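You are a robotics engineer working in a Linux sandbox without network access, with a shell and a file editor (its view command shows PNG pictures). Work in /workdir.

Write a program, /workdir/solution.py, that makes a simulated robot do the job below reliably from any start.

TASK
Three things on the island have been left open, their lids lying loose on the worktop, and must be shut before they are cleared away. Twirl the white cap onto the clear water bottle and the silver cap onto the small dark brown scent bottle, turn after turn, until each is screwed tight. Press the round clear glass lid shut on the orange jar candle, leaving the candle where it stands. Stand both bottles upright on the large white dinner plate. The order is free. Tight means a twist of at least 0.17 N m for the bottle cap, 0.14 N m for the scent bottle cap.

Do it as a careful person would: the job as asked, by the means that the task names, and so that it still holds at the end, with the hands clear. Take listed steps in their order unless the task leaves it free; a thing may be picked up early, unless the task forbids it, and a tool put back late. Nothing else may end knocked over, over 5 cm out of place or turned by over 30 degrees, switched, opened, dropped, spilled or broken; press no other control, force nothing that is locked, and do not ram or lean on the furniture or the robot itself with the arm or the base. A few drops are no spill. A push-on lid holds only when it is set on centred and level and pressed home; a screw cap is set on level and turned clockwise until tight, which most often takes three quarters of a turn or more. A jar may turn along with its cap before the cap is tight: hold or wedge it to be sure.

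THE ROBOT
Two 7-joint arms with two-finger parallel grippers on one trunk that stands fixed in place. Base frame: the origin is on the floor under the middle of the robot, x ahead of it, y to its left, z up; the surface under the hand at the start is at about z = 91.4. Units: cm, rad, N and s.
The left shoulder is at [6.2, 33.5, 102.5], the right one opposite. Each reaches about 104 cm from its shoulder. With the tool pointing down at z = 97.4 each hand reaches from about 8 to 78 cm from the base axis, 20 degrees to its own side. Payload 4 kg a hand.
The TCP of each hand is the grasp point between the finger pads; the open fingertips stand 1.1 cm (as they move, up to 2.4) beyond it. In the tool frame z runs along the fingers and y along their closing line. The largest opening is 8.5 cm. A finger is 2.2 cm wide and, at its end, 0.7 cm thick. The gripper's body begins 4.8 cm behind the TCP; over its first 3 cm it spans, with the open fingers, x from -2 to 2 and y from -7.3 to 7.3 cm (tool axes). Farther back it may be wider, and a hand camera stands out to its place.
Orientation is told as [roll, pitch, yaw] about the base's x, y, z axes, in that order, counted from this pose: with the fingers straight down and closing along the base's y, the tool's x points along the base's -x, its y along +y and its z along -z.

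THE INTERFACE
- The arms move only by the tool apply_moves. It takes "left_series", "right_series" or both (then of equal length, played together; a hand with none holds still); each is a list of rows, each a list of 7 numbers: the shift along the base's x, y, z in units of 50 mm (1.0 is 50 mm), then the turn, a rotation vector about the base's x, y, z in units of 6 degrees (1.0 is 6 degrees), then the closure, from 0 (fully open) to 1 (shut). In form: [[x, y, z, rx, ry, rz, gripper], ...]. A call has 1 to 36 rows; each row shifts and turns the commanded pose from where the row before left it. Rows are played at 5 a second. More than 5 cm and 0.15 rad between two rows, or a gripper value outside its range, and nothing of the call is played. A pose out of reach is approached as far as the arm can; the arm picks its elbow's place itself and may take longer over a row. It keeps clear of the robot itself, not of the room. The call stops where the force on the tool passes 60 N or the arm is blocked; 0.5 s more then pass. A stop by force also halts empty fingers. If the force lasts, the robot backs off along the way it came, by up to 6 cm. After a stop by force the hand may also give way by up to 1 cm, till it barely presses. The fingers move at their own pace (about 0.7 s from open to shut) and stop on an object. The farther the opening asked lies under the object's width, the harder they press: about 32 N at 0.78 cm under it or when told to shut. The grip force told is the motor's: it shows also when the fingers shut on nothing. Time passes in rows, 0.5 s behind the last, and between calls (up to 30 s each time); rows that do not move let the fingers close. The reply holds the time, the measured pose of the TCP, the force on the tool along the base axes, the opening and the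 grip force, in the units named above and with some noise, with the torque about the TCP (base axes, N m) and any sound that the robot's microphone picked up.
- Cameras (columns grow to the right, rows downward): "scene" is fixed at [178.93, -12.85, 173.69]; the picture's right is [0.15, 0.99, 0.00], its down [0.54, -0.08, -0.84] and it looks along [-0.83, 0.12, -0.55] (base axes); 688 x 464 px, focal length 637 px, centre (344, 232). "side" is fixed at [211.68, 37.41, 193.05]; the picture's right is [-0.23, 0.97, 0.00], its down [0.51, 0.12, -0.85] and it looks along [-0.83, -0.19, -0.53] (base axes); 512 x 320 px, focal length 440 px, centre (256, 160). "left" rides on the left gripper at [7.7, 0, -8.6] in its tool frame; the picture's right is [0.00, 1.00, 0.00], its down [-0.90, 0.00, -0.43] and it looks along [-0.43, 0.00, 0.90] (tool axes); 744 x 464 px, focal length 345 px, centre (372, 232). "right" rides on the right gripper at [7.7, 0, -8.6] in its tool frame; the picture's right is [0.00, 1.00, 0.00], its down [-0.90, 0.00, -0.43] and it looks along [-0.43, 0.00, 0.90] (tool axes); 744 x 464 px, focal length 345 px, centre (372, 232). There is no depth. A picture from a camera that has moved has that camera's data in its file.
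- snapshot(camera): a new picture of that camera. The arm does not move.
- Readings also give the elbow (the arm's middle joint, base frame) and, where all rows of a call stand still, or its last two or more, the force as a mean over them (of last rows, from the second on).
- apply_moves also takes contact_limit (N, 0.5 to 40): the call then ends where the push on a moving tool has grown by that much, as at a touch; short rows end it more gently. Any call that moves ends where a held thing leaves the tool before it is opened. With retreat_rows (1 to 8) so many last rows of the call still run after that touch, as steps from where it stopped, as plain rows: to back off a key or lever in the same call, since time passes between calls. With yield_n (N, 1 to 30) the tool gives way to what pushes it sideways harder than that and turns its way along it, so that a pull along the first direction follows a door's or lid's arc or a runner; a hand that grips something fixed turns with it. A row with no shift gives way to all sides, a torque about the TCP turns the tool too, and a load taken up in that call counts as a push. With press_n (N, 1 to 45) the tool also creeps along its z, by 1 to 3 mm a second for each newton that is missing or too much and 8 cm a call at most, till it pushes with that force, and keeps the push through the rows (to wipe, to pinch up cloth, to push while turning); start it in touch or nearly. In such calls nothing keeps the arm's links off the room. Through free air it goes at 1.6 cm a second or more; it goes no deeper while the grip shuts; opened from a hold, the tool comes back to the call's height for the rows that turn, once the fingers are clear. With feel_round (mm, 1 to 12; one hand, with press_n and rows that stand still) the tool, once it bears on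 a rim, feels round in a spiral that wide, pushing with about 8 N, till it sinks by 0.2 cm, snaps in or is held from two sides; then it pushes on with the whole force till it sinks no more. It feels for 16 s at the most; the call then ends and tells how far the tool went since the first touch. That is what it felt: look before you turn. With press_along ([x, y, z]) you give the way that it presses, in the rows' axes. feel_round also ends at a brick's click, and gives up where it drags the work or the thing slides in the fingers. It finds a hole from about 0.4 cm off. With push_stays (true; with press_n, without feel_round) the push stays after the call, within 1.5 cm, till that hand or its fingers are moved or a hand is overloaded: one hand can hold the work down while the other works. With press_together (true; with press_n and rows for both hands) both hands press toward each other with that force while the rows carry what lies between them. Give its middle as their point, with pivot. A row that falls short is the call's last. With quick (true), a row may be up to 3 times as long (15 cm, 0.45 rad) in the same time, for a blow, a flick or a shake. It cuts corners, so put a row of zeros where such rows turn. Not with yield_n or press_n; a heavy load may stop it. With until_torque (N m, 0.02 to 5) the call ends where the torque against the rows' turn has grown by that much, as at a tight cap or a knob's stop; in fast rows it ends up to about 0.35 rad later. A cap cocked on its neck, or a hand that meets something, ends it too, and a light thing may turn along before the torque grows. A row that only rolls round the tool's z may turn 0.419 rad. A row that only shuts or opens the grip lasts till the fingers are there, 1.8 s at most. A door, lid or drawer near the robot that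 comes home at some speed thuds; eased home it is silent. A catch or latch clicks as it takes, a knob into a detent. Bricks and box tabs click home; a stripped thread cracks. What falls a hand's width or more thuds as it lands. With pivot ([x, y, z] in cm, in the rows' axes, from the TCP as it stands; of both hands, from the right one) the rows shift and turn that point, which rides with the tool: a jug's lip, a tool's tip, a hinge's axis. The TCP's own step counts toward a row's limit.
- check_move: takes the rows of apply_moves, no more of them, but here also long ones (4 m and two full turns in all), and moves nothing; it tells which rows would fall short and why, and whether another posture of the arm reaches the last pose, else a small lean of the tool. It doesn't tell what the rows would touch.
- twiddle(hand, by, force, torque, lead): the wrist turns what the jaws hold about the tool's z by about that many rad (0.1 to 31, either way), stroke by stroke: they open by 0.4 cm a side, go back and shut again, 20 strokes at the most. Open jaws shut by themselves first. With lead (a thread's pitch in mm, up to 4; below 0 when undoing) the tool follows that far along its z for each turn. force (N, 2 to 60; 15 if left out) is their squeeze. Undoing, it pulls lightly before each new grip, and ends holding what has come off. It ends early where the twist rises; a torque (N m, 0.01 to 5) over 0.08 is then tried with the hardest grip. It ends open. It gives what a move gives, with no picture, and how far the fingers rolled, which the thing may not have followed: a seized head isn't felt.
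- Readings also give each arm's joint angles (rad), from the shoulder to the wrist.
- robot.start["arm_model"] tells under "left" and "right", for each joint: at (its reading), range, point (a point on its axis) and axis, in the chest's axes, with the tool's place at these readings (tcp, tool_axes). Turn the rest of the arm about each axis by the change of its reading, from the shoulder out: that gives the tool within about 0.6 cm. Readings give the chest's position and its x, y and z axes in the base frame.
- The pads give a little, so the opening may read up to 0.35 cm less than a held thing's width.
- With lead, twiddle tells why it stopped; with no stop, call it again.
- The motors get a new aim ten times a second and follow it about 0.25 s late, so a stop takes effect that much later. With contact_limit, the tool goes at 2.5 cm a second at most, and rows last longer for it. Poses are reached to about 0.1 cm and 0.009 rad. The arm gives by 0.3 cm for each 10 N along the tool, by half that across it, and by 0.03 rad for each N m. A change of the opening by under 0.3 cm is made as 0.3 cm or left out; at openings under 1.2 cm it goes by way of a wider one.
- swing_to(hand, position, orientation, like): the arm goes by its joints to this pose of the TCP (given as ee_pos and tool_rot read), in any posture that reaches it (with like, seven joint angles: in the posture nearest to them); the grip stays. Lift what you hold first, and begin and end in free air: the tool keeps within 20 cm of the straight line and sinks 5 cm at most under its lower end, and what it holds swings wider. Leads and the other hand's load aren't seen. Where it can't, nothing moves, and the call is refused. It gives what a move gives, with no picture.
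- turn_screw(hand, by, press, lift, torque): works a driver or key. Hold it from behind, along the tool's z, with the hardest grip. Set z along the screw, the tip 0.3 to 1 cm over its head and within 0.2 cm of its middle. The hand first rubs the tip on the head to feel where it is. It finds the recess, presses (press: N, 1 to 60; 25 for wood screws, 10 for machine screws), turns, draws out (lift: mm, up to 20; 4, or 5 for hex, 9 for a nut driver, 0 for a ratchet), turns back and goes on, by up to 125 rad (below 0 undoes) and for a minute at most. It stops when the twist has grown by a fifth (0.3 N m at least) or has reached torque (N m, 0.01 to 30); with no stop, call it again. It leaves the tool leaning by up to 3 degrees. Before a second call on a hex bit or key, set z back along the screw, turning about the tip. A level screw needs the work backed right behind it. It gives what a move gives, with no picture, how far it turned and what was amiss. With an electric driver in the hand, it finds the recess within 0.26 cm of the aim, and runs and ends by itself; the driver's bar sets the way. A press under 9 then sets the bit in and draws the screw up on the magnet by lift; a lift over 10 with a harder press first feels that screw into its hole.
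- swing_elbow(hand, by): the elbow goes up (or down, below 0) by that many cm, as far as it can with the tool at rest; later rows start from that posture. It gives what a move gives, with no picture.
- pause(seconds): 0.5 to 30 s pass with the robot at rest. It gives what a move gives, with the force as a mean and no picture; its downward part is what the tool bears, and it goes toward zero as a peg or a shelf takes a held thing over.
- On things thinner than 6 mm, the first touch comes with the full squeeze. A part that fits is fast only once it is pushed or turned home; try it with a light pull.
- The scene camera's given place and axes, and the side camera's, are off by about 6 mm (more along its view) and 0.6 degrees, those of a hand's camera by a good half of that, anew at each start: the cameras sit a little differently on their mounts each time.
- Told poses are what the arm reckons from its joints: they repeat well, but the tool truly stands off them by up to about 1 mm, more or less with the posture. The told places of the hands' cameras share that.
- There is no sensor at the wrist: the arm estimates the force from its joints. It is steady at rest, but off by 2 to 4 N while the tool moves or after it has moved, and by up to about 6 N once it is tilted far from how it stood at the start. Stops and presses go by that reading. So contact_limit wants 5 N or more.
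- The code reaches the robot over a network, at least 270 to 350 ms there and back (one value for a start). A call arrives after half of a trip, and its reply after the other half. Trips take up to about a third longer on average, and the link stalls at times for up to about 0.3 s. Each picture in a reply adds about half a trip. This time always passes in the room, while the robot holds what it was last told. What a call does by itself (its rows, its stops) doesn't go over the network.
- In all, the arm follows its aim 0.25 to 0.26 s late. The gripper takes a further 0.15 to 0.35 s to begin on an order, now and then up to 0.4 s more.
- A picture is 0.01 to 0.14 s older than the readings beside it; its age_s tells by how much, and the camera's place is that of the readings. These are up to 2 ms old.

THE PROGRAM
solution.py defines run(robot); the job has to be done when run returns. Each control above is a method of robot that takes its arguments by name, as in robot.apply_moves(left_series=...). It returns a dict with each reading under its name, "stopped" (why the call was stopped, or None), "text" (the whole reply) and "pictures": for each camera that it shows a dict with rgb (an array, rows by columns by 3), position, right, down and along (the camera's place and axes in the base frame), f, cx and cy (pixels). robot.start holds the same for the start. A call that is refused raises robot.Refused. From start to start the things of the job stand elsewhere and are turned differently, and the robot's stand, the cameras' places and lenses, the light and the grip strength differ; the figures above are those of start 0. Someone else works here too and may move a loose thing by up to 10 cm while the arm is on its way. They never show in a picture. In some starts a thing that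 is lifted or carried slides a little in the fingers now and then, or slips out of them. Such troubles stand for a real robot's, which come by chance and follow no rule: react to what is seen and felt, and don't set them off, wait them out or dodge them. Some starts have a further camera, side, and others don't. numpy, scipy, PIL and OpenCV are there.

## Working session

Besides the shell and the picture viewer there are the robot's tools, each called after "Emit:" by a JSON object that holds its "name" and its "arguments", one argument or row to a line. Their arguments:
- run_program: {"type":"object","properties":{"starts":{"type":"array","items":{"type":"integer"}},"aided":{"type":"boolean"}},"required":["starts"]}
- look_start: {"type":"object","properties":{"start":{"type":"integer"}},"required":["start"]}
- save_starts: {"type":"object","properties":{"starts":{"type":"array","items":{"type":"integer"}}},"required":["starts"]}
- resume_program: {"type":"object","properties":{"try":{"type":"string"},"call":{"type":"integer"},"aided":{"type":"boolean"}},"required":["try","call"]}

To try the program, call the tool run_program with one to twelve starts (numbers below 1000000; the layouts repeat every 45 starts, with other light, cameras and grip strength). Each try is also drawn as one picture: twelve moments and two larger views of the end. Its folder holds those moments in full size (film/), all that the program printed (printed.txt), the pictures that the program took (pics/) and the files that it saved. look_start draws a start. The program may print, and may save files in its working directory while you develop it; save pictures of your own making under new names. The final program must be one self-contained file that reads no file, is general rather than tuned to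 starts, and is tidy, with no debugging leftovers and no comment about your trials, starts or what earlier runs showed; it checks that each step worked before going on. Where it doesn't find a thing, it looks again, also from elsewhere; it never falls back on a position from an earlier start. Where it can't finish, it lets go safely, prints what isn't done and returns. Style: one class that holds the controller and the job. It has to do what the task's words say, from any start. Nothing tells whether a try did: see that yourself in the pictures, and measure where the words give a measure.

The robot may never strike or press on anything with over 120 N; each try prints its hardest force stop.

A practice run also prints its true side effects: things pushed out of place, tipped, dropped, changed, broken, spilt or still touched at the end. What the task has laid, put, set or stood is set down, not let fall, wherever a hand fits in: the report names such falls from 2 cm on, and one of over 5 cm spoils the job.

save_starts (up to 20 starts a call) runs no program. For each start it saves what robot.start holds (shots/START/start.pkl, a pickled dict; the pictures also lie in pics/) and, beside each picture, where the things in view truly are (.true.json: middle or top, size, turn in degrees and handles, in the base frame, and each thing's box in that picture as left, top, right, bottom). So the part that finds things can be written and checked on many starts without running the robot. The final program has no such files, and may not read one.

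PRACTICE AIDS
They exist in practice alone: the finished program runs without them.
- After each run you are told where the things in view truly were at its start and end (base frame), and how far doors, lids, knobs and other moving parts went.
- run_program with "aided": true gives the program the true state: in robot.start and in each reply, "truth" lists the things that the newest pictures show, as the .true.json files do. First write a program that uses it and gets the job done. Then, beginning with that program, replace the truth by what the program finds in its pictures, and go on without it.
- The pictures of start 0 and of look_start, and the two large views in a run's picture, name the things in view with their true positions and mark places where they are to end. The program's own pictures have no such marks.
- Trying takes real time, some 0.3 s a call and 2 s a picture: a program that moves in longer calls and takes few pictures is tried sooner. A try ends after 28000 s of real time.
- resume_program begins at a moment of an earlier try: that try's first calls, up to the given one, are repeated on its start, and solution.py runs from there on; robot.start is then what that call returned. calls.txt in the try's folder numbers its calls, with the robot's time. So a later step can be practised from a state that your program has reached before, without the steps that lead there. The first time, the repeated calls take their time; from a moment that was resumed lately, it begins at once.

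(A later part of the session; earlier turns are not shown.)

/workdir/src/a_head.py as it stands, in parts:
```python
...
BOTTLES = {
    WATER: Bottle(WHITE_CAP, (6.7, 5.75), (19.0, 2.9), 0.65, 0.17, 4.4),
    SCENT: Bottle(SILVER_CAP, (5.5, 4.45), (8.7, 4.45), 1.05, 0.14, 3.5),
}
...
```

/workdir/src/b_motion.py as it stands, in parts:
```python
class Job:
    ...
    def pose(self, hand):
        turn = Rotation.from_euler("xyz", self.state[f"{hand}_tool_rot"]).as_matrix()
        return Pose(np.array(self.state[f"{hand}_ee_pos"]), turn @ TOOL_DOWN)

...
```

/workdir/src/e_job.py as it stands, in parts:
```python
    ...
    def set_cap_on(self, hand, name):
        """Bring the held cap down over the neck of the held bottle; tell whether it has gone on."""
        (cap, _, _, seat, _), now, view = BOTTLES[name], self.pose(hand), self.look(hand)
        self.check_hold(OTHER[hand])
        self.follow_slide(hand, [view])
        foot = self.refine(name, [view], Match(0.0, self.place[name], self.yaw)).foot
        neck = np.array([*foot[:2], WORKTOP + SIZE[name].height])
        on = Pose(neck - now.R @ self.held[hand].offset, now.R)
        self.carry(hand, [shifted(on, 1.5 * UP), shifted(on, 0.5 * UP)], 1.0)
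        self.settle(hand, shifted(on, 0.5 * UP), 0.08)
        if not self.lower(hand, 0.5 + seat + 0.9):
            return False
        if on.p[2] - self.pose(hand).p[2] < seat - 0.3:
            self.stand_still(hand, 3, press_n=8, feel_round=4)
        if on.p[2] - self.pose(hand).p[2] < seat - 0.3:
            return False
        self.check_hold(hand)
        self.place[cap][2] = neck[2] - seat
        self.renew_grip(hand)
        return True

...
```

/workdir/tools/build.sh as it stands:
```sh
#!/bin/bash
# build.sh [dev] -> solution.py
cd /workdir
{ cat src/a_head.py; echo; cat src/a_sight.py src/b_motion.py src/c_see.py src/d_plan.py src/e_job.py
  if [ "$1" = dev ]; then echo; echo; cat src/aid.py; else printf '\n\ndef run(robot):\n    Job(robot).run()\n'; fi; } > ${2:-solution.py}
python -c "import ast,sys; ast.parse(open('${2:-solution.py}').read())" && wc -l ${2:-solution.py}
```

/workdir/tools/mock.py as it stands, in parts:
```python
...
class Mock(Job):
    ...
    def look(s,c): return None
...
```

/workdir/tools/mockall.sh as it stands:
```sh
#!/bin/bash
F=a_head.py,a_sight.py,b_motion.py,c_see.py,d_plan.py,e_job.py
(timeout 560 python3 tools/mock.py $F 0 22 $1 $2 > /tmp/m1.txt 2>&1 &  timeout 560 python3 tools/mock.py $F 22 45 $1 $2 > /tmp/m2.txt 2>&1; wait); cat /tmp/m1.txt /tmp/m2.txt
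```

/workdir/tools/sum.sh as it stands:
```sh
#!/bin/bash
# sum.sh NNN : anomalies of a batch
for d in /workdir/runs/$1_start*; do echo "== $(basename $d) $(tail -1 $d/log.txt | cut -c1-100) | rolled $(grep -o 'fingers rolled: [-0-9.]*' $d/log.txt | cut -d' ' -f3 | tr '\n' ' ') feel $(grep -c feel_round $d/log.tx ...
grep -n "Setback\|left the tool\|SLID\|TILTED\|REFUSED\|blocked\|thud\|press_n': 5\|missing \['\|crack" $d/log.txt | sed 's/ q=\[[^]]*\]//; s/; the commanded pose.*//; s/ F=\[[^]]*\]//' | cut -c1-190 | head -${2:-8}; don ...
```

```bash
cd /workdir; python - <<'E'
def sub(f,a,b):
    s=open(f).read(); assert s.count(a)==1,(f,a,s.count(a)); open(f,'w').write(s.replace(a,b))
sub('src/e_job.py','''        (cap, _, _, seat, _), now, view = BOTTLES[name], self.pose(hand), self.look(hand)
''','''        cap, seat = BOTTLES[name].cap, BOTTLES[name].seat
        now, view = self.pose(hand), self.look(hand)
''')
E
cat tools/mock.py | head -90; OMP_NUM_THREADS=1 timeout 570 tools/mockall.sh 2>&1 | tail -50 | cut -c1-150
```

```text
import sys,pickle,json,glob,time,io,contextlib
src=''.join(open('src/'+f).read() for f in sys.argv[1].split(','))
exec(src)
TRUE = {"water bottle": WATER, "room scent bottle": SCENT, "jar candle": CANDLE, "dinner plate": PLATE,
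        "bottle cap": WHITE_CAP, "scent bottle cap": SILVER_CAP, "candle lid": LID}
class Rb:
    class Refused(Exception): pass
    def __init__(s,st): s.start=st
def layout(s):
    T={}
    for f in glob.glob(f'shots/{s}/pics/*.true.json'):
        for t in json.load(open(f))['things']: T[TRUE[t['name']]]=t
    P={k:np.array([*t['centre'][:2],WORKTOP]) for k,t in T.items()}
    if WHITE_CAP not in P: P[WHITE_CAP]=P[SILVER_CAP]-[0,40,0]
    lids=json.load(open('tools/lids.json')) if glob.glob('tools/lids.json') else {}
    y=float(np.clip(round(P[WHITE_CAP][1]/5)*5,-40,-20)); P[LID]=np.array([*lids.get(str(s%45),(70 if all(apart((70,y),q)>SIZE[k].radius+6.5 for k,q in P.items()) else 80,y)),WORKTOP],float)
    return P,np.radians(T[SCENT]['yaw'])
class Mock(Job):
    def setq(s,h,q):
        p=s.forward(h,q)[0]
        s.state[h+'_joint angles']=q; s.state[h+'_ee_pos']=p.p
        s.state[h+'_tool_rot']=Rotation.from_matrix(p.R@TOOL_DOWN@spin([1e-6,1e-6,0])).as_euler('xyz')
    def call(s,control,**k):
        s.state=dict(s.state,stopped=None,text='heard: snap'); s.snapped=True
        if control=='swing_to':
            h=k['hand']; goal=Pose(np.array(k['position']),Rotation.from_euler('xyz',k['orientation']).as_matrix()@TOOL_DOWN)
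            q=s.follow(h,np.array(k['like']),goal)[0]
            if q is None: q=np.array(k['like'])
            low=min(s.forward(h,x)[0].p[2] for x in np.linspace(s.angles(h),q,20))
            if low<FLIGHT_Z-5: s.log.append('dip%.0f'%low)
            s.setq(h,q); s.swings=getattr(s,'swings',0)+1
        elif control=='twiddle': s.state['stopped']='torque asked'; s.state['fingers rolled']=4.5
        else:
            h=LEFT if 'left_series' in k else RIGHT
            p=s.pose(h); q=s.angles(h); rows=k[h+'_series']
            if 'contact_limit' in k: rows=rows[:max(1,len(rows)-3 if len(rows)<14 else 10)]; s.state['stopped']='force'
            for r in rows:
                p=Pose(p.p+np.array(r[:3])*5,spin(np.radians(np.array(r[3:6])*6))@p.R)
                s.real=True; q2=s.follow(h,q,p)[0]; s.real=False
                if q2 is None: s.log.append('LIMIT %s %s'%(h,q.round(1))); q2=s.posture(h,p); q2=q if q2 is None else q2
                q=q2
            s.setq(h,q); s.state[h+'_opening']=(1-r[6])*FULL_OPENING+0.6*(s.held[h] is not None); s.state[h+'_finger_force']=20
        return s.state
    real=False
    def within_range(s,h,q):
        if not s.real: return super().within_range(h,q)
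        lo,hi=s.arms[h]['range'].T; return bool(np.all((q>lo+.02)&(q<hi-.02)) and q[3]>0.25)
    def check_hold(s,h):
        n,w,o=s.held[h]; now=s.pose(h); s.place[n]=now.p+now.R@o
    def look(s,c): return None
    def refine(s,n,v,m,known=False): return m
    def follow_slide(s,h,v): pass
    def touch_down(s,h,z):
        s.play(h,[shifted(s.pose(h),(z-s.pose(h).p[2])*UP)],1.0)
    def survey(s):
        if s.area is not None: raise Stop
        s.area=Delaunay([p[:2] for p in s.place.values()]+[s.robot.start[h+'_ee_pos'][:2] for h in OTHER])
    def confirm(s,h,n): return s.place[n]
    def inspect(s,h,n): return s.place[n]
    def watch(s,h): pass
    def slide(s,h,n): return 0.0
    def note(s,*a): pass
    def lower(s,h,by,pace=0.2):
        s.play(h,[shifted(s.pose(h),-(by-0.9+0.1*(pace>0.2))*UP)],1.0); return True
    def find_neck(s,h,n): return s.place[n]+SIZE[n].height*UP,np.array([0,0,2.57])
    def lid_in_hand(s,h): return s.held[h][2]
    def take(s,n,g):
        s.log.append('%s:%s(%.0f,w%.0f%s)'%(g.hand[0],n[:2],np.degrees(wrap(g.heading-s.bearing(g.hand,s.place[n]))),g.width,'' if g.way[-1].R[2,2]>-.7 else ',top') if n in BOTTLES else 'c'); super().take(n,g)
    def deliver(s,h,way,goal):
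        s.log.append('>(%.0f,%.0f)h%.0f'%(*way[-1].p[:2],way[0].p[2]-s.pose(h).p[2])); super().deliver(h,way,goal)
    def set_lid_on(s): s.log.append('lid'); super().set_lid_on()
    def clear_hands(s): pass
    def next_step(s):
        try: super().next_step()
        except Setback as e: s.log.append('FAIL '+str(e)); raise Stop
class Stop(Exception): pass
import signal,traceback
def _to(*a): raise TimeoutError
signal.signal(signal.SIGALRM,_to)
rng=np.random.default_rng(int(sys.argv[5]) if len(sys.argv)>5 else 0)
for s in range(int(sys.argv[2]),int(sys.argv[3])):
    st=pickle.load(open(f'shots/{s}/start.pkl','rb'))
    j=Mock(Rb(st)); j.place,j.yaw=layout(s); j.log=[]
    if len(sys.argv)>4 and float(sys.argv[4])>0:
        for _ in range(100):
            n=rng.choice(list(j.place)); p=j.place[n]+float(sys.argv[4])*level(rng.uniform(0,6.3))
            if n in (CANDLE,PLATE) and apart(p,(0,0))>apart(j.place[n],(0,0)): continue
            if p[0]>22 and all(apart(p,q)>SIZE[n].radius+SIZE[m].radius+1 for m,q in j.place.items() if m!=n): j.place[n]=p; j.log.append('[%s %s]'%(n,p[:2].round())); break
    t=time.time(); signal.alarm(90)
    try:
0 3.6s sw13 l:wa(12,w6) dip119 >(50,-10)h2 l:wa(0,w6) c >(99,23)h11 r:sc(-29,w7) >(50,14)h7 r:sc(19,w7) c r:sc(19,w7) >(49,14)h2 l:sc(-35,w4) >(91,24)
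1 1.0s sw12 l:wa(0,w6) dip118 c >(71,15)h7 l:sc(69,w4,top) >(29,3)h2 r:sc(69,w4) c >(63,18)h11 lid
2 1.8s sw10 l:wa(-12,w6) dip119 c >(78,1)h7 l:sc(-56,w4,top) >(48,20)h2 r:sc(22,w7) c >(72,6)h7 lid
3 5.9s sw10 l:wa(0,w6) dip117 >(44,-14)h2 l:wa(0,w6) c >(75,27)h7 r:sc(-20,w4) >(56,6)h2 r:sc(-0,w4) c >(67,28)h7 lid dip114
4 0.5s sw10 l:wa(-72,w6) dip118 c >(83,11)h7 r:sc(19,w4) c >(75,13)h7 lid
5 0.7s sw11 l:wa(24,w6) c >(72,31)h10 l:sc(80,w4,top) >(40,6)h2 r:sc(38,w7) c >(64,31)h7 lid
6 2.2s sw10 l:wa(0,w6) dip117 c >(101,22)h7 r:sc(9,w4) >(55,7)h2 r:sc(-0,w4) c l:sc(67,w4) >(93,23)h7 lid dip114
7 3.1s sw9 l:wa(-12,w6) c >(76,20)h7 l:sc(73,w4,top) >(50,24)h2 r:sc(27,w7) c >(68,22)h7 lid
8 6.5s sw10 l:sc(-16,w4,top) >(39,-13)h2 r:sc(59,w4) c l:sc(-35,w4) >(88,23)h17 l:wa(0,w6) >(55,-30)h2 l:wa(0,w6) c >(80,24)h11 lid
9 5.2s sw11 r:wa(0,w3,top) >(37,-11)h7 l:wa(-24,w6) c >(86,24)h17 r:sc(8,w4,top) >(49,1)h2 r:sc(35,w4) c >(78,25)h7 lid dip118
10 2.7s sw14 l:wa(24,w6) >(47,-12)h2 l:wa(0,w6) c >(100,18)h7 l:sc(7,w4,top) >(43,20)h2 r:sc(16,w7) c l:sc(-0,w4,top) >(43,20)h2 l:sc(-55,w7) >(92,20)
11 3.2s sw9 l:sc(-28,w7) >(54,-4)h2 l:sc(-76,w4) c >(91,1)h7 r:wa(0,w3,top) >(45,-3)h2 l:wa(-24,w6) c >(83,4)h7 lid
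12 2.1s sw10 l:wa(0,w6) dip119 >(38,6)h17 l:wa(-48,w6) c >(73,30)h7 r:sc(75,w7) c >(65,30)h7 lid
13 2.5s sw12 l:wa(60,w6) dip118 >(55,-20)h2 l:wa(12,w6) dip113 c >(104,11)h11 r:sc(-26,w4,top) >(51,-8)h2 l:sc(-19,w7) c >(96,13)h7 lid
14 0.6s sw11 l:wa(24,w6) c >(89,7)h7 r:sc(-70,w4,top) >(44,-2)h2 r:sc(55,w7) c >(81,10)h7 lid
15 15.2s sw7 l:wa(0,w6) dip117 c >(81,21)h7 l:sc(-4,w7) >(55,-4)h2 l:sc(-78,w4) c >(73,23)h7 lid
16 0.7s sw9 l:wa(-36,w6) c >(60,25)h7 l:sc(-58,w7) c >(52,27)h7 lid
17 1.4s sw11 l:wa(-60,w6) c >(79,20)h7 r:sc(79,w4,top) >(34,-4)h2 r:sc(55,w7) c >(71,22)h7 lid
18 0.5s sw10 l:wa(0,w6) dip117 c >(89,21)h11 r:sc(13,w4) c >(82,22)h7 lid
19 2.4s sw13 l:wa(0,w6) dip117 >(45,-2)h2 l:wa(-36,w6) c >(102,21)h7 l:sc(-4,w4) >(45,-10)h2 r:sc(67,w4) c l:sc(-35,w4) >(94,22)h7 lid
20 2.0s sw11 l:wa(0,w3,top) >(41,0)h2 l:wa(-36,w6) c >(87,26)h7 l:sc(-80,w4,top) >(53,0)h2 r:sc(20,w7) c >(79,27)h7 lid
21 7.3s sw13 l:wa(0,w6) dip117 >(50,-9)h2 l:wa(0,w6) c >(97,24)h7 r:sc(16,w7) >(54,3)h2 r:sc(-14,w7) c l:sc(-35,w4) >(89,25)h7 lid
22 1.7s sw10 l:wa(-72,w6) c >(70,17)h7 r:sc(62,w4) >(46,2)h7 r:sc(35,w4) dip106 c >(62,17)h7 lid
23 1.3s sw9 l:wa(0,w6) dip117 c >(96,15)h7 l:sc(52,w4) >(48,2)h2 r:sc(-21,w7) c >(89,13)h7 lid
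24 3.7s sw13 l:wa(-72,w6) c >(95,21)h17 l:sc(-23,w4) >(58,11)h2 r:sc(-8,w7) c l:sc(-35,w4) >(87,22)h7 lid
25 2.2s sw10 l:wa(-48,w6) c >(73,8)h7 r:sc(84,w4,top) >(45,2)h2 l:sc(-64,w4) c >(65,11)h7 lid
26 4.0s sw11 l:wa(-36,w6) c >(95,12)h10 r:sc(41,w4) >(59,9)h2 r:sc(55,w7) c >(87,14)h7 lid
27 12.5s sw10 l:wa(0,w6) dip117 >(54,-18)h2 l:wa(0,w6) c >(79,15)h7 r:sc(-49,w4) >(50,-2)h2 r:sc(35,w4) c >(71,17)h7 lid
28 0.6s sw11 r:wa(0,w3,top) >(54,-18)h2 l:wa(-48,w6) c >(85,12)h7 r:sc(63,w7) c >(77,14)h7 lid
29 3.0s sw11 l:wa(-12,w6) dip119 >(51,-9)h2 l:wa(0,w6) c >(94,19)h7 l:sc(54,w4,top) >(59,19)h2 r:sc(30,w7) c r:sc(30,w7) >(59,19)h3 l:sc(-35,w4) >(86,
30 2.5s sw14 l:wa(-24,w6) c >(96,18)h7 r:sc(53,w4) >(59,15)h2 r:sc(35,w4) dip110 c r:sc(35,w4) >(59,15)h2 l:sc(61,w4) >(88,20)h7 lid
31 1.0s sw10 l:wa(0,w6) dip119 >(38,-23)h2 l:wa(0,w6) c >(76,27)h11 r:sc(34,w7) c >(68,28)h7 lid
32 1.1s sw14 r:wa(0,w3,top) >(41,-18)h2 l:wa(0,w6) c >(103,15)h7 r:sc(73,w4) c l:sc(-28,w4) >(96,17)h7 lid
33 2.1s sw8 l:wa(0,w6) dip117 c >(76,13)h7 l:sc(-38,w4) >(40,-20)h2 l:sc(-0,w4) c >(68,15)h7 lid
34 1.1s sw11 l:wa(-36,w6) c >(53,31)h7 l:sc(-36,w4) >(34,-8)h2 r:sc(48,w4) c >(46,31)h7 lid
35 0.7s sw12 l:wa(0,w6) dip117 c >(96,19)h7 r:sc(34,w7) c l:sc(-51,w7) >(88,21)h7 lid
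36 0.4s sw10 l:wa(-24,w6) c >(93,16)h10 r:sc(35,w4) c >(85,18)h7 lid
37 1.2s sw12 l:wa(0,w6) dip117 c >(98,11)h11 r:sc(-47,w4) >(56,10)h2 r:sc(-0,w4) c l:sc(65,w4) >(91,13)h7 lid
38 1.3s sw13 l:wa(24,w6) >(46,-19)h2 l:wa(0,w6) c >(95,30)h7 r:sc(100,w4,top) >(41,6)h2 r:sc(55,w7) c l:sc(-39,w7) >(87,31)h7 lid
39 1.8s sw12 r:wa(0,w3,top) >(48,-21)h2 l:wa(-36,w6) c >(63,28)h7 l:sc(-79,w4,top) >(37,-6)h2 r:sc(52,w4) c >(56,29)h7 lid
40 2.8s sw14 l:wa(36,w6) >(55,-18)h2 l:wa(12,w6) c >(70,21)h7 r:sc(32,w4) >(55,-6)h2 l:sc(-55,w7) c >(62,23)h7 lid
41 1.5s sw11 l:wa(-48,w6) c >(75,19)h7 r:sc(-62,w4,top) >(30,-3)h2 r:sc(55,w7) c >(67,21)h7 lid
42 1.5s sw10 l:wa(-24,w6) c >(75,33)h7 r:sc(6,w4) >(37,20)h2 r:sc(35,w4) c >(67,31)h7 lid
43 2.3s sw10 l:wa(0,w6) dip117 >(46,-12)h2 l:wa(0,w6) c >(77,7)h7 l:sc(-13,w4,top) >(54,20)h2 r:sc(27,w7) c >(70,11)h7 lid dip119
44 1.7s sw10 l:wa(0,w3,top) >(42,-4)h2 l:wa(-36,w6) c >(86,24)h7 r:sc(43,w4) c >(78,25)h7 lid
```

```bash
cd /workdir; grep -c "FAIL\|LIMIT" /tmp/m1.txt /tmp/m2.txt; tools/build.sh dev
```

```text
/tmp/m1.txt:0
/tmp/m2.txt:0
1451 solution.py
```

Emit:
{"name": "run_program", "arguments": {
  "starts": [30,39,33,40,43,44,60,61,62,63,64,65],
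  "aided": true
}}

```text
start 30: the program ran to its end; ended at 431 s after 172 calls; force stops 0; side effects: none; picture: runs/019_start30/film.png
truly, at the start (base frame, cm): room scent bottle middle [48.9, 22.9, 97.6], turned 105.0 degrees; jar candle middle [95.5, -5.6, 97.1], turned -18.0 degrees; dinner plate middle [92.0, 20.1, 92.6], turned -105.0 degrees; water bottle middle [31.4, -18.3, 100.5], turned 83.0 degrees; scent bottle cap middle [47.4, 15.0, 92.2], turned -90.0 degrees; bottle cap middle [47.4, -25.0, 92.0], turned -90.0 degrees
truly, at the end (base frame, cm): room scent bottle middle [87.3, 21.1, 98.2], turned -10.0 degrees; jar candle middle [95.5, -5.6, 97.1], turned -18.0 degrees; dinner plate middle [91.9, 20.1, 92.6], turned -105.0 degrees; water bottle middle [95.0, 18.4, 101.2], turned 146.0 degrees; candle lid middle [95.5, -5.6, 102.8], turned -82.0 degrees
truly, parts that move: spray button slides from 0 (shut) to 3 (open) mm: -0 at the start, -0 to -0 on the way, -0 at the end; spray head slides from 0 (shut) to 70 (open) mm: -0 at the start, -0 to -0 on the way, -0 at the end
The job is done.

start 39: the program ran to its end; ended at 175 s after 73 calls; force stops 0; side effects: none; picture: runs/019_start39/film.png
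truly, at the start (base frame, cm): room scent bottle middle [36.7, -6.2, 97.6], turned 49.0 degrees; jar candle middle [60.1, -1.7, 97.1], turned -15.0 degrees; dinner plate middle [59.2, 29.2, 92.6], turned -108.0 degrees; water bottle middle [36.6, -20.2, 100.5], turned -80.0 degrees; scent bottle cap middle [28.5, 15.0, 92.2], turned -90.0 degrees; bottle cap middle [28.5, -25.0, 92.0], turned -90.0 degrees
truly, at the end (base frame, cm): room scent bottle middle [36.7, -6.2, 97.6], turned 49.0 degrees; jar candle middle [60.1, -1.7, 97.1], turned -15.0 degrees; dinner plate middle [59.2, 29.2, 92.6], turned -108.0 degrees; water bottle middle [36.6, -20.2, 100.5], turned -80.0 degrees; bottle cap middle [28.5, -25.0, 92.0], turned -90.0 degrees
truly, parts that move: spray button slides from 0 (shut) to 3 (open) mm: -0 at the start, -0 to -0 on the way, -0 at the end; spray head slides from 0 (shut) to 70 (open) mm: -0 at the start, -0 to -0 on the way, -0 at the end
Setback: the right hand does not hold the water bottle as it should.
Setback: the right hand does not hold the water bottle as it should.
Setback: the right hand does not hold the water bottle as it should.
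Not done: the water bottle is not shut; the scent bottle is not shut; the jar candle is not shut; the water bottle is not on the p

start 33: the program ran to its end; ended at 458 s after 183 calls; force stops 0; side effects: none; picture: runs/019_start33/film.png
truly, at the start (base frame, cm): room scent bottle middle [39.6, -19.6, 97.6], turned -95.0 degrees; jar candle middle [91.9, -20.4, 97.1], turned 115.0 degrees; dinner plate middle [72.0, 15.0, 92.6], turned -141.0 degrees; water bottle middle [48.6, -10.9, 100.5], turned -118.0 degrees; scent bottle cap middle [47.0, 8.4, 92.2], turned -90.0 degrees; bottle cap middle [47.0, -31.6, 92.0], turned -90.0 degrees
truly, at the end (base frame, cm): room scent bottle middle [68.2, 15.1, 98.2], turned -16.0 degrees; jar candle middle [92.1, -20.4, 97.1], turned 115.0 degrees; dinner plate middle [72.0, 15.0, 92.6], turned -141.0 degrees; water bottle middle [75.8, 12.4, 101.2], turned -93.0 degrees; bottle cap middle [75.8, 12.4, 110.0], turned 46.0 degrees; candle lid middle [92.1, -20.4, 102.7], turned -90.0 degrees; scent bottle cap middle [68.2, 15.1, 103.9], turned 23.0 degrees
truly, parts that move: spray button slides from 0 (shut) to 3 (open) mm: -0 at the start, -0 to -0 on the way, -0 at the end; spray head slides from 0 (shut) to 70 (open) mm: -0 at the start, -0 to -0 on the way, -0 at the end
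Setback: the right hand did not arrive: stopped in row 7 (right hand): the held thing left the tool; the commanded pose is now the
The job is done.

start 40: the program ran to its end; ended at 444 s after 172 calls; force stops 0; side effects: none; picture: runs/019_start40/film.png
truly, at the start (base frame, cm): room scent bottle middle [60.7, -5.8, 97.6], turned 58.0 degrees; jar candle middle [75.4, -16.0, 97.1], turned -40.0 degrees; dinner plate middle [65.7, 23.1, 92.6], turned 56.0 degrees; water bottle middle [58.5, -17.6, 100.5], turned -42.0 degrees; scent bottle cap middle [34.1, 10.0, 92.2], turned -90.0 degrees; bottle cap middle [34.1, -30.0, 92.0], turned -90.0 degrees
truly, at the end (base frame, cm): room scent bottle middle [62.1, 23.0, 98.2], turned 99.0 degrees; jar candle middle [75.4, -16.0, 97.1], turned -40.0 degrees; dinner plate middle [65.7, 23.1, 92.6], turned 56.0 degrees; water bottle middle [69.7, 21.4, 101.2], turned -45.0 degrees; candle lid middle [75.4, -16.0, 102.8], turned -81.0 degrees; bottle cap middle [69.7, 21.4, 110.0], turned 45.0 degrees; scent bottle cap middle [62.1, 23.0, 103.9], turned 76.0 degrees
truly, parts that move: spray button slides from 0 (shut) to 3 (open) mm: -0 at the start, -0 to -0 on the way, -0 at the end
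The job is done.

start 43: the program ran to its end; ended at 410 s after 170 calls; force stops 0; side effects: none; picture: runs/019_start43/film.png
truly, at the start (base frame, cm): room scent bottle middle [44.6, 28.2, 97.6], turned 160.0 degrees; jar candle middle [61.2, -17.9, 97.1], turned -151.0 degrees; dinner plate middle [73.0, 9.3, 92.6], turned -54.0 degrees; water bottle middle [48.0, -17.7, 100.5], turned -43.0 degrees; scent bottle cap middle [38.9, 20.0, 92.2], turned -90.0 degrees; bottle cap middle [38.9, -20.0, 92.0], turned -90.0 degrees
truly, at the end (base frame, cm): room scent bottle middle [68.9, 10.2, 98.2], turned 106.0 degrees; jar candle middle [61.2, -17.9, 97.1], turned -151.0 degrees; dinner plate middle [73.0, 9.3, 92.6], turned -54.0 degrees; water bottle middle [76.8, 6.7, 101.2], turned -2.0 degrees; bottle cap middle [76.8, 6.7, 110.0], turned 166.0 degrees; candle lid middle [61.2, -17.9, 102.7], turned -100.0 degrees; scent bottle cap middle [68.9, 10.2, 103.9], turned -11.0 degrees
truly, parts that move: spray button slides from 0 (shut) to 3 (open) mm: -0 at the start, -0 to -0 on the way, -0 at the end; spray head slides from 0 (shut) to 70 (open) mm: -0 at the start, -0 to -0 on the way, -0 at the end
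The job is done.

start 44: the program ran to its end; ended at 412 s after 165 calls; force stops 0; side effects: none; picture: runs/019_start44/film.png
truly, at the start (base frame, cm): room scent bottle middle [50.7, 14.4, 97.6], turned 90.0 degrees; jar candle middle [80.0, -5.2, 97.1], turned -124.0 degrees; dinner plate middle [81.8, 25.7, 92.6], turned 176.0 degrees; water bottle middle [44.7, -2.4, 100.5], turned -109.0 degrees; scent bottle cap middle [34.2, 20.0, 92.2], turned -90.0 degrees; bottle cap middle [34.2, -20.0, 92.0], turned -90.0 degrees
truly, at the end (base frame, cm): room scent bottle middle [78.0, 25.5, 98.2], turned 40.0 degrees; jar candle middle [80.0, -5.2, 97.1], turned -124.0 degrees; dinner plate middle [81.8, 25.7, 92.6], turned 176.0 degrees; water bottle middle [85.9, 23.8, 101.2], turned 16.0 degrees; candle lid middle [80.0, -5.2, 102.7], turned -79.0 degrees
truly, parts that move: spray head slides from 0 (shut) to 70 (open) mm: -0 at the start, -0 to -0 on the way, -0 at the end; spray button slides from 0 (shut) to 3 (open) mm: -0 at the start, -0 to -0 on the way, -0 at the end
The job is done.

start 60: the program ran to its end; ended at 510 s after 193 calls; force stops 0; side effects: none; picture: runs/019_start60/film.png
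truly, at the start (base frame, cm): room scent bottle middle [79.2, -2.2, 97.6], turned 60.0 degrees; jar candle middle [71.9, -14.4, 97.1], turned -18.0 degrees; dinner plate middle [76.7, 22.9, 92.6], turned -53.0 degrees; water bottle middle [49.8, -26.1, 100.5], turned 93.0 degrees; scent bottle cap middle [47.0, 4.5, 92.2], turned -90.0 degrees; bottle cap middle [47.0, -35.5, 92.0], turned -90.0 degrees
truly, at the end (base frame, cm): room scent bottle middle [73.0, 22.7, 98.2], turned 153.0 degrees; jar candle middle [71.9, -14.4, 97.1], turned -18.0 degrees; dinner plate middle [76.7, 22.9, 92.6], turned -53.0 degrees; water bottle middle [80.5, 21.1, 101.2], turned 128.0 degrees; candle lid middle [71.9, -14.4, 102.7], turned -76.0 degrees; bottle cap middle [80.5, 21.1, 110.0], turned 109.0 degrees; scent bottle cap middle [73.0, 22.7, 103.9], turned -42.0 degrees
truly, parts that move: spray button slides from 0 (shut) to 3 (open) mm: -0 at the start, -0 to -0 on the way, -0 at the end; spray head slides from 0 (shut) to 70 (open) mm: -0 at the start, -0 to -0 on the way, -0 at the end
Setback: the right hand cannot bring the silver cap.
The job is done.

start 61: the program ran to its end; ended at 355 s after 132 calls; force stops 0; side effects: none; picture: runs/019_start61/film.png
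truly, at the start (base frame, cm): room scent bottle middle [37.8, 3.8, 97.6], turned 169.0 degrees; jar candle middle [66.3, -7.1, 97.1], turned -117.0 degrees; dinner plate middle [55.6, 27.0, 92.6], turned 10.0 degrees; water bottle middle [49.4, -34.0, 100.5], turned -77.0 degrees; bottle cap middle [27.4, -25.0, 92.0], turned -90.0 degrees; scent bottle cap middle [27.4, 15.0, 92.2], turned -90.0 degrees
truly, at the end (base frame, cm): room scent bottle middle [51.0, 26.5, 98.2], turned -134.0 degrees; jar candle middle [66.3, -7.1, 97.1], turned -117.0 degrees; dinner plate middle [55.6, 27.0, 92.6], turned 10.0 degrees; water bottle middle [59.2, 25.6, 101.2], turned -33.0 degrees; candle lid middle [66.3, -7.1, 102.7], turned -89.0 degrees; bottle cap middle [59.2, 25.6, 110.0], turned 22.0 degrees
truly, parts that move: spray button slides from 0 (shut) to 3 (open) mm: -0 at the start, -0 to -0 on the way, -0 at the end; spray head slides from 0 (shut) to 70 (open) mm: -0 at the start, -0 to -0 on the way, -0 at the end; right base unit door turns from 0 (shut) to 108 (open) degrees: 0 at the start, 0 to 0 on the way, 0 at the end; left base unit door turns from 0 (shut) to 108 (open) degrees: 0 at the start, 0 to 0 on the way, 0 at the end
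The job is done.

start 62: the program ran to its end; ended at 490 s after 188 calls; force stops 0; side effects: none; picture: runs/019_start62/film.png
truly, at the start (base frame, cm): room scent bottle middle [33.8, -4.1, 97.6], turned -55.0 degrees; jar candle middle [60.3, -6.8, 97.1], turned 161.0 degrees; dinner plate middle [74.9, 21.7, 92.6], turned -151.0 degrees; water bottle middle [41.4, -16.4, 100.5], turned 70.0 degrees; scent bottle cap middle [28.5, 10.0, 92.2], turned -90.0 degrees; bottle cap middle [28.5, -30.0, 92.0], turned -90.0 degrees
truly, at the end (base frame, cm): room scent bottle middle [71.0, 21.7, 98.2], turned -139.0 degrees; jar candle middle [60.3, -6.8, 97.1], turned 161.0 degrees; dinner plate middle [74.9, 21.7, 92.6], turned -151.0 degrees; water bottle middle [78.8, 19.8, 101.2], turned 169.0 degrees; candle lid middle [60.3, -6.8, 102.8], turned -165.0 degrees; bottle cap middle [78.8, 19.8, 110.0], turned 115.0 degrees; scent bottle cap middle [71.0, 21.7, 103.9], turned -58.0 degrees
truly, parts that move: spray button slides from 0 (shut) to 3 (open) mm: -0 at the start, -0 to -0 on the way, -0 at the end; spray head slides from 0 (shut) to 70 (open) mm: -0 at the start, -0 to -0 on the way, -0 at the end
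Setback: the right hand did not arrive: stopped in row 7 (right hand): the held thing left the tool; the commanded pose is now the
The job is done.

start 63: the program ran to its end; ended at 412 s after 157 calls; force stops 0; side effects: none; picture: runs/019_start63/film.png
truly, at the start (base frame, cm): room scent bottle middle [53.0, 3.6, 97.6], turned -129.0 degrees; jar candle middle [90.3, -15.6, 97.1], turned 3.0 degrees; dinner plate middle [85.4, 22.2, 92.6], turned 105.0 degrees; water bottle middle [46.4, -19.9, 100.5], turned 109.0 degrees; scent bottle cap middle [60.3, 20.0, 92.2], turned -90.0 degrees; bottle cap middle [60.3, -20.0, 92.0], turned -90.0 degrees
truly, at the end (base frame, cm): room scent bottle middle [81.4, 22.0, 98.2], turned -144.0 degrees; jar candle middle [90.3, -15.5, 97.1], turned 4.0 degrees; dinner plate middle [85.4, 22.2, 92.6], turned 105.0 degrees; water bottle middle [89.3, 20.4, 101.2], turned 146.0 degrees; candle lid middle [90.3, -15.5, 102.7], turned -89.0 degrees; paper towel middle [93.8, -35.6, 107.1], its own corners [[100.0, -35.9, 93.9], [86.5, -33.7, 93.3], [95.5, -44.1, 116.3], [99.8, -35.8, 121.4]], 20% lying open; paper towel roll middle [97.9, -39.6, 107.6], turned -90.0 degrees; paper towel holder middle [98.8, -39.8, 109.0], turned -90.0 degrees; bottle cap middle [89.3, 20.4, 110.0], turned 42.0 degrees
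truly, parts that move: spray button slides from 0 (shut) to 3 (open) mm: -0 at the start, -0 to -0 on the way, -0 at the end; spray head slides from 0 (shut) to 70 (open) mm: -0 at the start, -0 to -0 on the way, -0 at the end; tap spout turns from 0 (shut) to 90 (open) degrees: -31.3 at the start, -31.3 to -31.3 on the way, -31.3 at the end
The job is done.

start 64: the program ran to its end; ended at 473 s after 186 calls; force stops 0; side effects: none; picture: runs/019_start64/film.png
truly, at the start (base frame, cm): room scent bottle middle [48.7, -13.9, 97.6], turned -52.0 degrees; jar candle middle [89.6, -22.9, 97.1], turned -82.0 degrees; dinner plate middle [97.9, 22.6, 92.6], turned 127.0 degrees; water bottle middle [69.8, -8.5, 100.5], turned -100.0 degrees; scent bottle cap middle [58.5, 10.0, 92.2], turned -90.0 degrees; bottle cap middle [58.5, -30.0, 92.0], turned -90.0 degrees
truly, at the end (base frame, cm): room scent bottle middle [93.8, 22.3, 98.2], turned -8.0 degrees; jar candle middle [89.6, -22.9, 97.1], turned -82.0 degrees; dinner plate middle [97.9, 22.6, 92.6], turned 127.0 degrees; water bottle middle [102.0, 21.1, 101.2], turned -95.0 degrees; candle lid middle [89.6, -22.9, 102.8], turned -88.0 degrees
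truly, parts that move: spray button slides from 0 (shut) to 3 (open) mm: -0 at the start, -0 to -0 on the way, -0 at the end; spray head slides from 0 (shut) to 70 (open) mm: -0 at the start, -0 to -0 on the way, -0 at the end
The job is done.

start 65: the program ran to its end; ended at 401 s after 158 calls; force stops 0; side effects: none; picture: runs/019_start65/film.png
truly, at the start (base frame, cm): room scent bottle middle [55.5, 0.2, 97.6], turned 66.0 degrees; jar candle middle [93.1, -4.4, 97.1], turned -59.0 degrees; dinner plate middle [82.6, 27.4, 92.6], turned 153.0 degrees; water bottle middle [58.4, 12.3, 100.5], turned 136.0 degrees; scent bottle cap middle [52.0, 21.1, 92.2], turned -90.0 degrees; bottle cap middle [52.0, -18.9, 92.0], turned -90.0 degrees
truly, at the end (base frame, cm): room scent bottle middle [79.1, 26.9, 98.2], turned 39.0 degrees; jar candle middle [93.1, -4.4, 97.1], turned -59.0 degrees; dinner plate middle [82.6, 27.4, 92.6], turned 153.0 degrees; water bottle middle [87.3, 25.9, 101.2], turned -176.0 degrees; candle lid middle [93.1, -4.4, 102.8], turned -80.0 degrees
truly, parts that move: spray head slides from 0 (shut) to 70 (open) mm: -0 at the start, -0 to -0 on the way, -0 at the end; spray button slides from 0 (shut) to 3 (open) mm: -0 at the start, -0 to -0 on the way, -0 at the end
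The job is done.
```

```bash
cd /workdir; tools/sum.sh 019 6; for d in runs/019_start*; do echo "$(basename $d): $(grep 'squeeze_lightly' $d/log.txt | sed -E 's/.*p=\[[^,]*, [^,]*, ([0-9]*)[.0-9]*\] w=([0-9.]*) gf=([0-9]*).*/z\1:\2\/\3/' | tr '\n' ' ') | carry $(grep 'deliver/carry' $d/log.txt | grep 'w=5\.\|w=6\.' | sed -E 's/.* w=([0-9.]*) gf=([0-9]*).*/\1\/\2/' | tr '\n' ' ')"; done
```

```text
== 019_start30 The job is done. | rolled 4.643 4.555  feel 0 surveys 2
== 019_start33 The job is done. | rolled 4.538 4.363  feel 1 surveys 3
84:   SLID scent bottle 0.65
85:   SLID scent bottle 0.65
109:  #117 t=317 set_lid_on/carry r  p=[70.02, -25.66, 98.29] w=0.00 gf=33 stopped in row 7 (right hand): the held thing left the tool
110:Setback: the right hand did not arrive: stopped in row 7 (right hand): the held thing left the tool
== 019_start39 Not done: the water bottle is not shut; the scent bottle is not shut; the jar candle is not shut; th | rolled  feel 0 surveys 3
24:Setback: the right hand does not hold the water bottle as it should.
53:Setback: the right hand does not hold the water bottle as it should.
82:Setback: the right hand does not hold the water bottle as it should.
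== 019_start40 The job is done. | rolled 4.363 4.712  feel 1 surveys 2
== 019_start43 The job is done. | rolled 4.363 4.625  feel 0 surveys 2
== 019_start44 The job is done. | rolled 4.538 4.625  feel 1 surveys 2
== 019_start60 The job is done. | rolled 4.363 4.712  feel 1 surveys 3
29:   SLID white cap -0.73
71:Setback: the right hand cannot bring the silver cap.
== 019_start61 The job is done. | rolled 4.538 4.625  feel 1 surveys 2
== 019_start62 The job is done. | rolled 4.381 4.346  feel 2 surveys 3
112:  #122 t=349 set_lid_on/carry r  p=[70.13, -30.22, 98.39] w=0.00 gf=20 stopped in row 7 (right hand): the held thing left the tool
113:Setback: the right hand did not arrive: stopped in row 7 (right hand): the held thing left the tool
== 019_start63 The job is done. | rolled 4.381 4.712  feel 0 surveys 3
130:   missing ['jar candle'] 9s
== 019_start64 The job is done. | rolled 4.381 4.712  feel 1 surveys 2
== 019_start65 The job is done. | rolled 4.555 4.555  feel 2 surveys 2
019_start30: z98:5.84/8 z98:5.78/19  | carry 5.64/16 5.64/15 
019_start33: z98:5.88/5 z98:5.73/15 z98:5.64/25  | carry 5.61/24 5.61/25 
019_start39: z110:2.83/0 z110:2.60/3 z110:2.48/20 z110:2.44/32 z110:2.83/0 z110:2.56/1 z110:2.44/15 z110:2.39/26 z110:2.83/0 z110:2.56/1 z110:2.44/15 z110:2.39/26  | carry 
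019_start40: z98:5.92/6 z98:5.61/24 z98:5.83/4 z98:5.74/13 z98:5.64/23  | carry 5.61/23 5.55/21 5.55/21 
019_start43: z98:5.93/6 z98:5.72/23 z98:5.93/6 z98:5.72/23  | carry 5.72/22 5.64/21 5.64/22 
019_start44: z110:2.84/0 z110:2.64/3 z110:2.64/14 z110:2.68/30 z98:5.92/5 z98:5.81/13 z98:5.72/21  | carry 5.72/21 5.72/21 
019_start60: z98:5.92/6 z98:5.72/23  | carry 5.72/16 5.72/16 
019_start61: z98:5.96/12 z98:5.83/19  | carry 5.71/16 5.71/16 
019_start62: z98:5.88/7 z98:5.76/16  | carry 5.73/16 5.67/15 
019_start63: z98:5.91/6 z98:5.73/22  | carry 5.64/21 5.64/20 
019_start64: z98:5.90/8 z98:5.80/19 z98:5.87/5 z98:5.65/26  | carry 5.80/20 5.69/23 5.69/23 
019_start65: z110:2.84/0 z110:2.65/3 z110:2.68/14 z110:2.65/27 z98:5.96/7 z98:5.76/22  | carry 5.76/22 5.76/22 
```

```bash
cd /workdir; for r in 019_start33 019_start62 015_start17 015_start8 016_start32; do echo == $r; grep -B3 -A0 "left the tool;" runs/$r/log.txt | grep -v Setback | sed 's/ q=\[[^]]*\]//; s/; the commanded.*//' | cut -c1-200; grep "found glass" runs/$r/log.txt; done; grep -A3 "scoop_lid/set_jaws.*gf=[1-9]" runs/016_start33/log.txt  | sed 's/ q=\[[^]]*\]//' | cut -c1-200;  sed -n '60,72p' runs/019_start60/log.txt | sed 's/ q=\[[^]]*\]//' | cut -c1-200; sed -n '120,150p' runs/019_start63/log.txt | grep "found\|missing"
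```

```text
== 019_start33
  #114 t=309 scoop_lid/settle r  p=[67.5, -25.94, 94.76] w=3.21 gf=0 F=[0.2, -1.4, -1.0]  (1s)
  #115 t=313 set_lid_on/scoop_lid r  p=[70.66, -25.59, 95.89] w=3.24 gf=0 F=[3.2, -1.2, -1.0]  (5s)
  #116 t=315 scoop_lid/set_jaws r  p=[70.64, -25.63, 95.86] w=1.05 gf=45 F=[3.1, -2.1, -1.6]  (3s)
  #117 t=317 set_lid_on/carry r  p=[70.02, -25.66, 98.29] w=0.00 gf=33 F=[2.4, -3.0, -0.4] stopped in row 7 (right hand): the held thing left the tool
   found glass lid [74.8, -25.1, 91.4] s=1.13 err=[-0.2, -0.1, 0.0]
   found glass lid [76.7, -24.8, 91.4] s=1.05 err=[-0.2, -0.05, 0.0]
== 019_start62
  #119 t=341 scoop_lid/settle r  p=[67.37, -30.34, 94.83] w=3.21 gf=0 F=[0.0, -1.0, 2.8]  (1s)
  #120 t=345 set_lid_on/scoop_lid r  p=[70.47, -30.17, 95.78] w=3.21 gf=0 F=[-0.2, 0.6, 2.3]  (5s)
  #121 t=347 scoop_lid/set_jaws r  p=[70.49, -30.17, 95.76] w=1.08 gf=26 F=[-0.1, 0.3, 2.6]  (2s)
  #122 t=349 set_lid_on/carry r  p=[70.13, -30.22, 98.39] w=0.00 gf=20 F=[0.4, -1.4, 1.9] stopped in row 7 (right hand): the held thing left the tool
   found glass lid [75.0, -30.0, 91.4] s=1.12 err=[-0.05, -0.05, 0.0]
   found glass lid [77.8, -26.7, 91.4] s=1.08 err=[0.0, 0.0, 0.0]
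== 015_start17
== 015_start8
== 016_start32
  #129 t=362 set_lid_on/scoop_lid r  p=[65.61, -30.24, 95.88] w=3.17 gf=0 F=[1.4, -0.7, -5.2]  (7s)
  #130 t=363 scoop_lid/set_jaws r  p=[65.6, -30.24, 95.84] w=1.04 gf=31 F=[1.3, -0.8, -4.8]  (3s)
  #131 t=366 set_lid_on/carry r  p=[64.85, -30.35, 99.75] w=1.04 gf=31 F=[-0.1, 1.3, -6.1]  (6s)
  #132 t=369 set_lid_on/carry r  p=[82.64, -19.19, 104.23] w=0.00 gf=25 F=[-0.1, -0.3, -4.4] stopped in row 12 (right hand): the held thing left the tool
--
  #161 t=435 set_lid_on/scoop_lid r  p=[78.15, -24.29, 95.83] w=3.20 gf=0 F=[0.6, 1.4, -2.4]  (6s)
  #162 t=437 scoop_lid/set_jaws r  p=[78.16, -24.3, 95.95] w=1.04 gf=30 F=[0.3, 1.5, -2.4]  (2s)
  #163 t=440 set_lid_on/carry r  p=[77.48, -24.43, 99.6] w=1.04 gf=30 F=[-1.5, -0.6, -4.2]  (4s)
  #164 t=441 set_lid_on/carry r  p=[76.76, -17.12, 101.23] w=0.00 gf=24 F=[-0.2, -1.6, -3.4] stopped in row 5 (right hand): the held thing left the tool
   found glass lid [70.0, -30.1, 91.4] s=1.22 err=[0.05, -0.1, 0.0]
   found glass lid [82.6, -23.8, 91.4] s=1.07 err=[0.05, -0.15, 0.0]
   found glass lid [80.8, -21.3, 91.4] s=1.10 err=[0.05, -0.1, 0.0]
  #117 t=310 scoop_lid/set_jaws r  p=[70.64, -25.66, 95.94] w=1.05 gf=45 F=[1.4, -2.8, -0.7]  (2s)
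  #118 t=312 set_lid_on/carry r  p=[69.72, -25.6, 99.69] w=1.05 gf=45 F=[1.9, -2.2, -1.9]  (4s)
  #119 t=317 set_lid_on/carry r  p=[85.11, -21.65, 106.64] w=1.05 gf=45 F=[1.4, -3.3, -1.0]  (7s)
   saw jar candle [92.0, -20.4, 91.4] s=0.89 err=[0.1, -0.0, 0.0]
  #62 t=191 touch_down/lower l {'contact_limit': 6.0} p=[55.2, -3.36, 96.92] w=7.12 gf=24 F=[-0.9, -2.0, 2.4] stopped in row 10 (left hand): touch (6s)
  #63 t=193 let_go/set_jaws l  p=[55.21, -3.36, 96.93] w=8.48 gf=0 F=[-0.6, -1.3, 2.9]  (4s)
  #64 t=195 deliver/let_go l  p=[51.52, -1.78, 98.43] w=8.48 gf=0 F=[-1.3, -2.3, 2.0]  (4s)
   saw scent bottle [55.2, -3.2, 91.4] s=0.89 err=[0.09, 0.2, -0.01] yaw err -6
  #66 t=198 deliver/rise l  p=[51.54, -1.76, 124.31] w=8.48 gf=0 F=[-1.3, -2.3, 1.7]  (8s)
  #67 t=207 fly/swing l  p=[58.5, 4.11, 124.31] w=8.48 gf=0 F=[2.4, -0.2, -1.2]  (23s)
  #68 t=208 take/set_jaws l  p=[58.5, 4.12, 124.4] w=7.48 gf=0 F=[1.7, 0.2, 0.0]  (4s)
  #71 t=212 cap_bottle/take l  p=[58.4, 4.09, 98.37] w=7.48 gf=0 F=[-0.1, 0.7, 0.0]  (7s)
   saw scent bottle [55.3, -3.2, 91.4] s=1.08 err=[0.19, 0.25, -0.01] yaw err -3
  #73 t=215 cap_bottle/take l  p=[55.34, -3.2, 96.93] w=7.48 gf=0 F=[1.9, -0.5, 0.8]  (9s)
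  #74 t=216 shut_on/set_jaws l  p=[55.32, -3.17, 96.97] w=4.44 gf=23 F=[1.7, -0.6, 1.2]  (4s)
Setback: the right hand cannot bring the silver cap.
  #75 t=218 let_go/set_jaws l  p=[55.32, -3.17, 96.98] w=7.40 gf=0 F=[1.3, -0.8, 0.6]  (3s)
   found dinner plate [85.1, 22.2, 91.4] s=0.87 err=[-0.3, -0.05, 0.0]
   found jar candle [90.1, -15.6, 91.4] s=0.69 err=[-0.2, -0.05, 0.0]
   found scent bottle [81.2, 22.0, 92.0] s=1.27 err=[-0.15, -0.05, 0.0] yaw err 2
   found water bottle [89.1, 20.2, 92.0] s=1.05 err=[-0.2, -0.15, 0.0]
   missing ['jar candle'] 9s
   found dinner plate [85.1, 22.1, 91.4] s=0.86 err=[-0.3, -0.1, 0.0]
   found jar candle [90.0, -15.6, 91.4] s=0.80 err=[-0.25, -0.1, 0.0]
   found scent bottle [81.2, 22.0, 92.0] s=1.27 err=[-0.15, 0.0, 0.0] yaw err 2
   found water bottle [89.1, 20.2, 92.0] s=1.09 err=[-0.2, -0.15, 0.0]
   missing [] 28sgrep: runs/015_start17/log.txt: No such file or directory
grep: runs/015_start17/log.txt: No such file or directory
grep: runs/015_start8/log.txt: No such file or directory
grep: runs/015_start8/log.txt: No such file or directory
```

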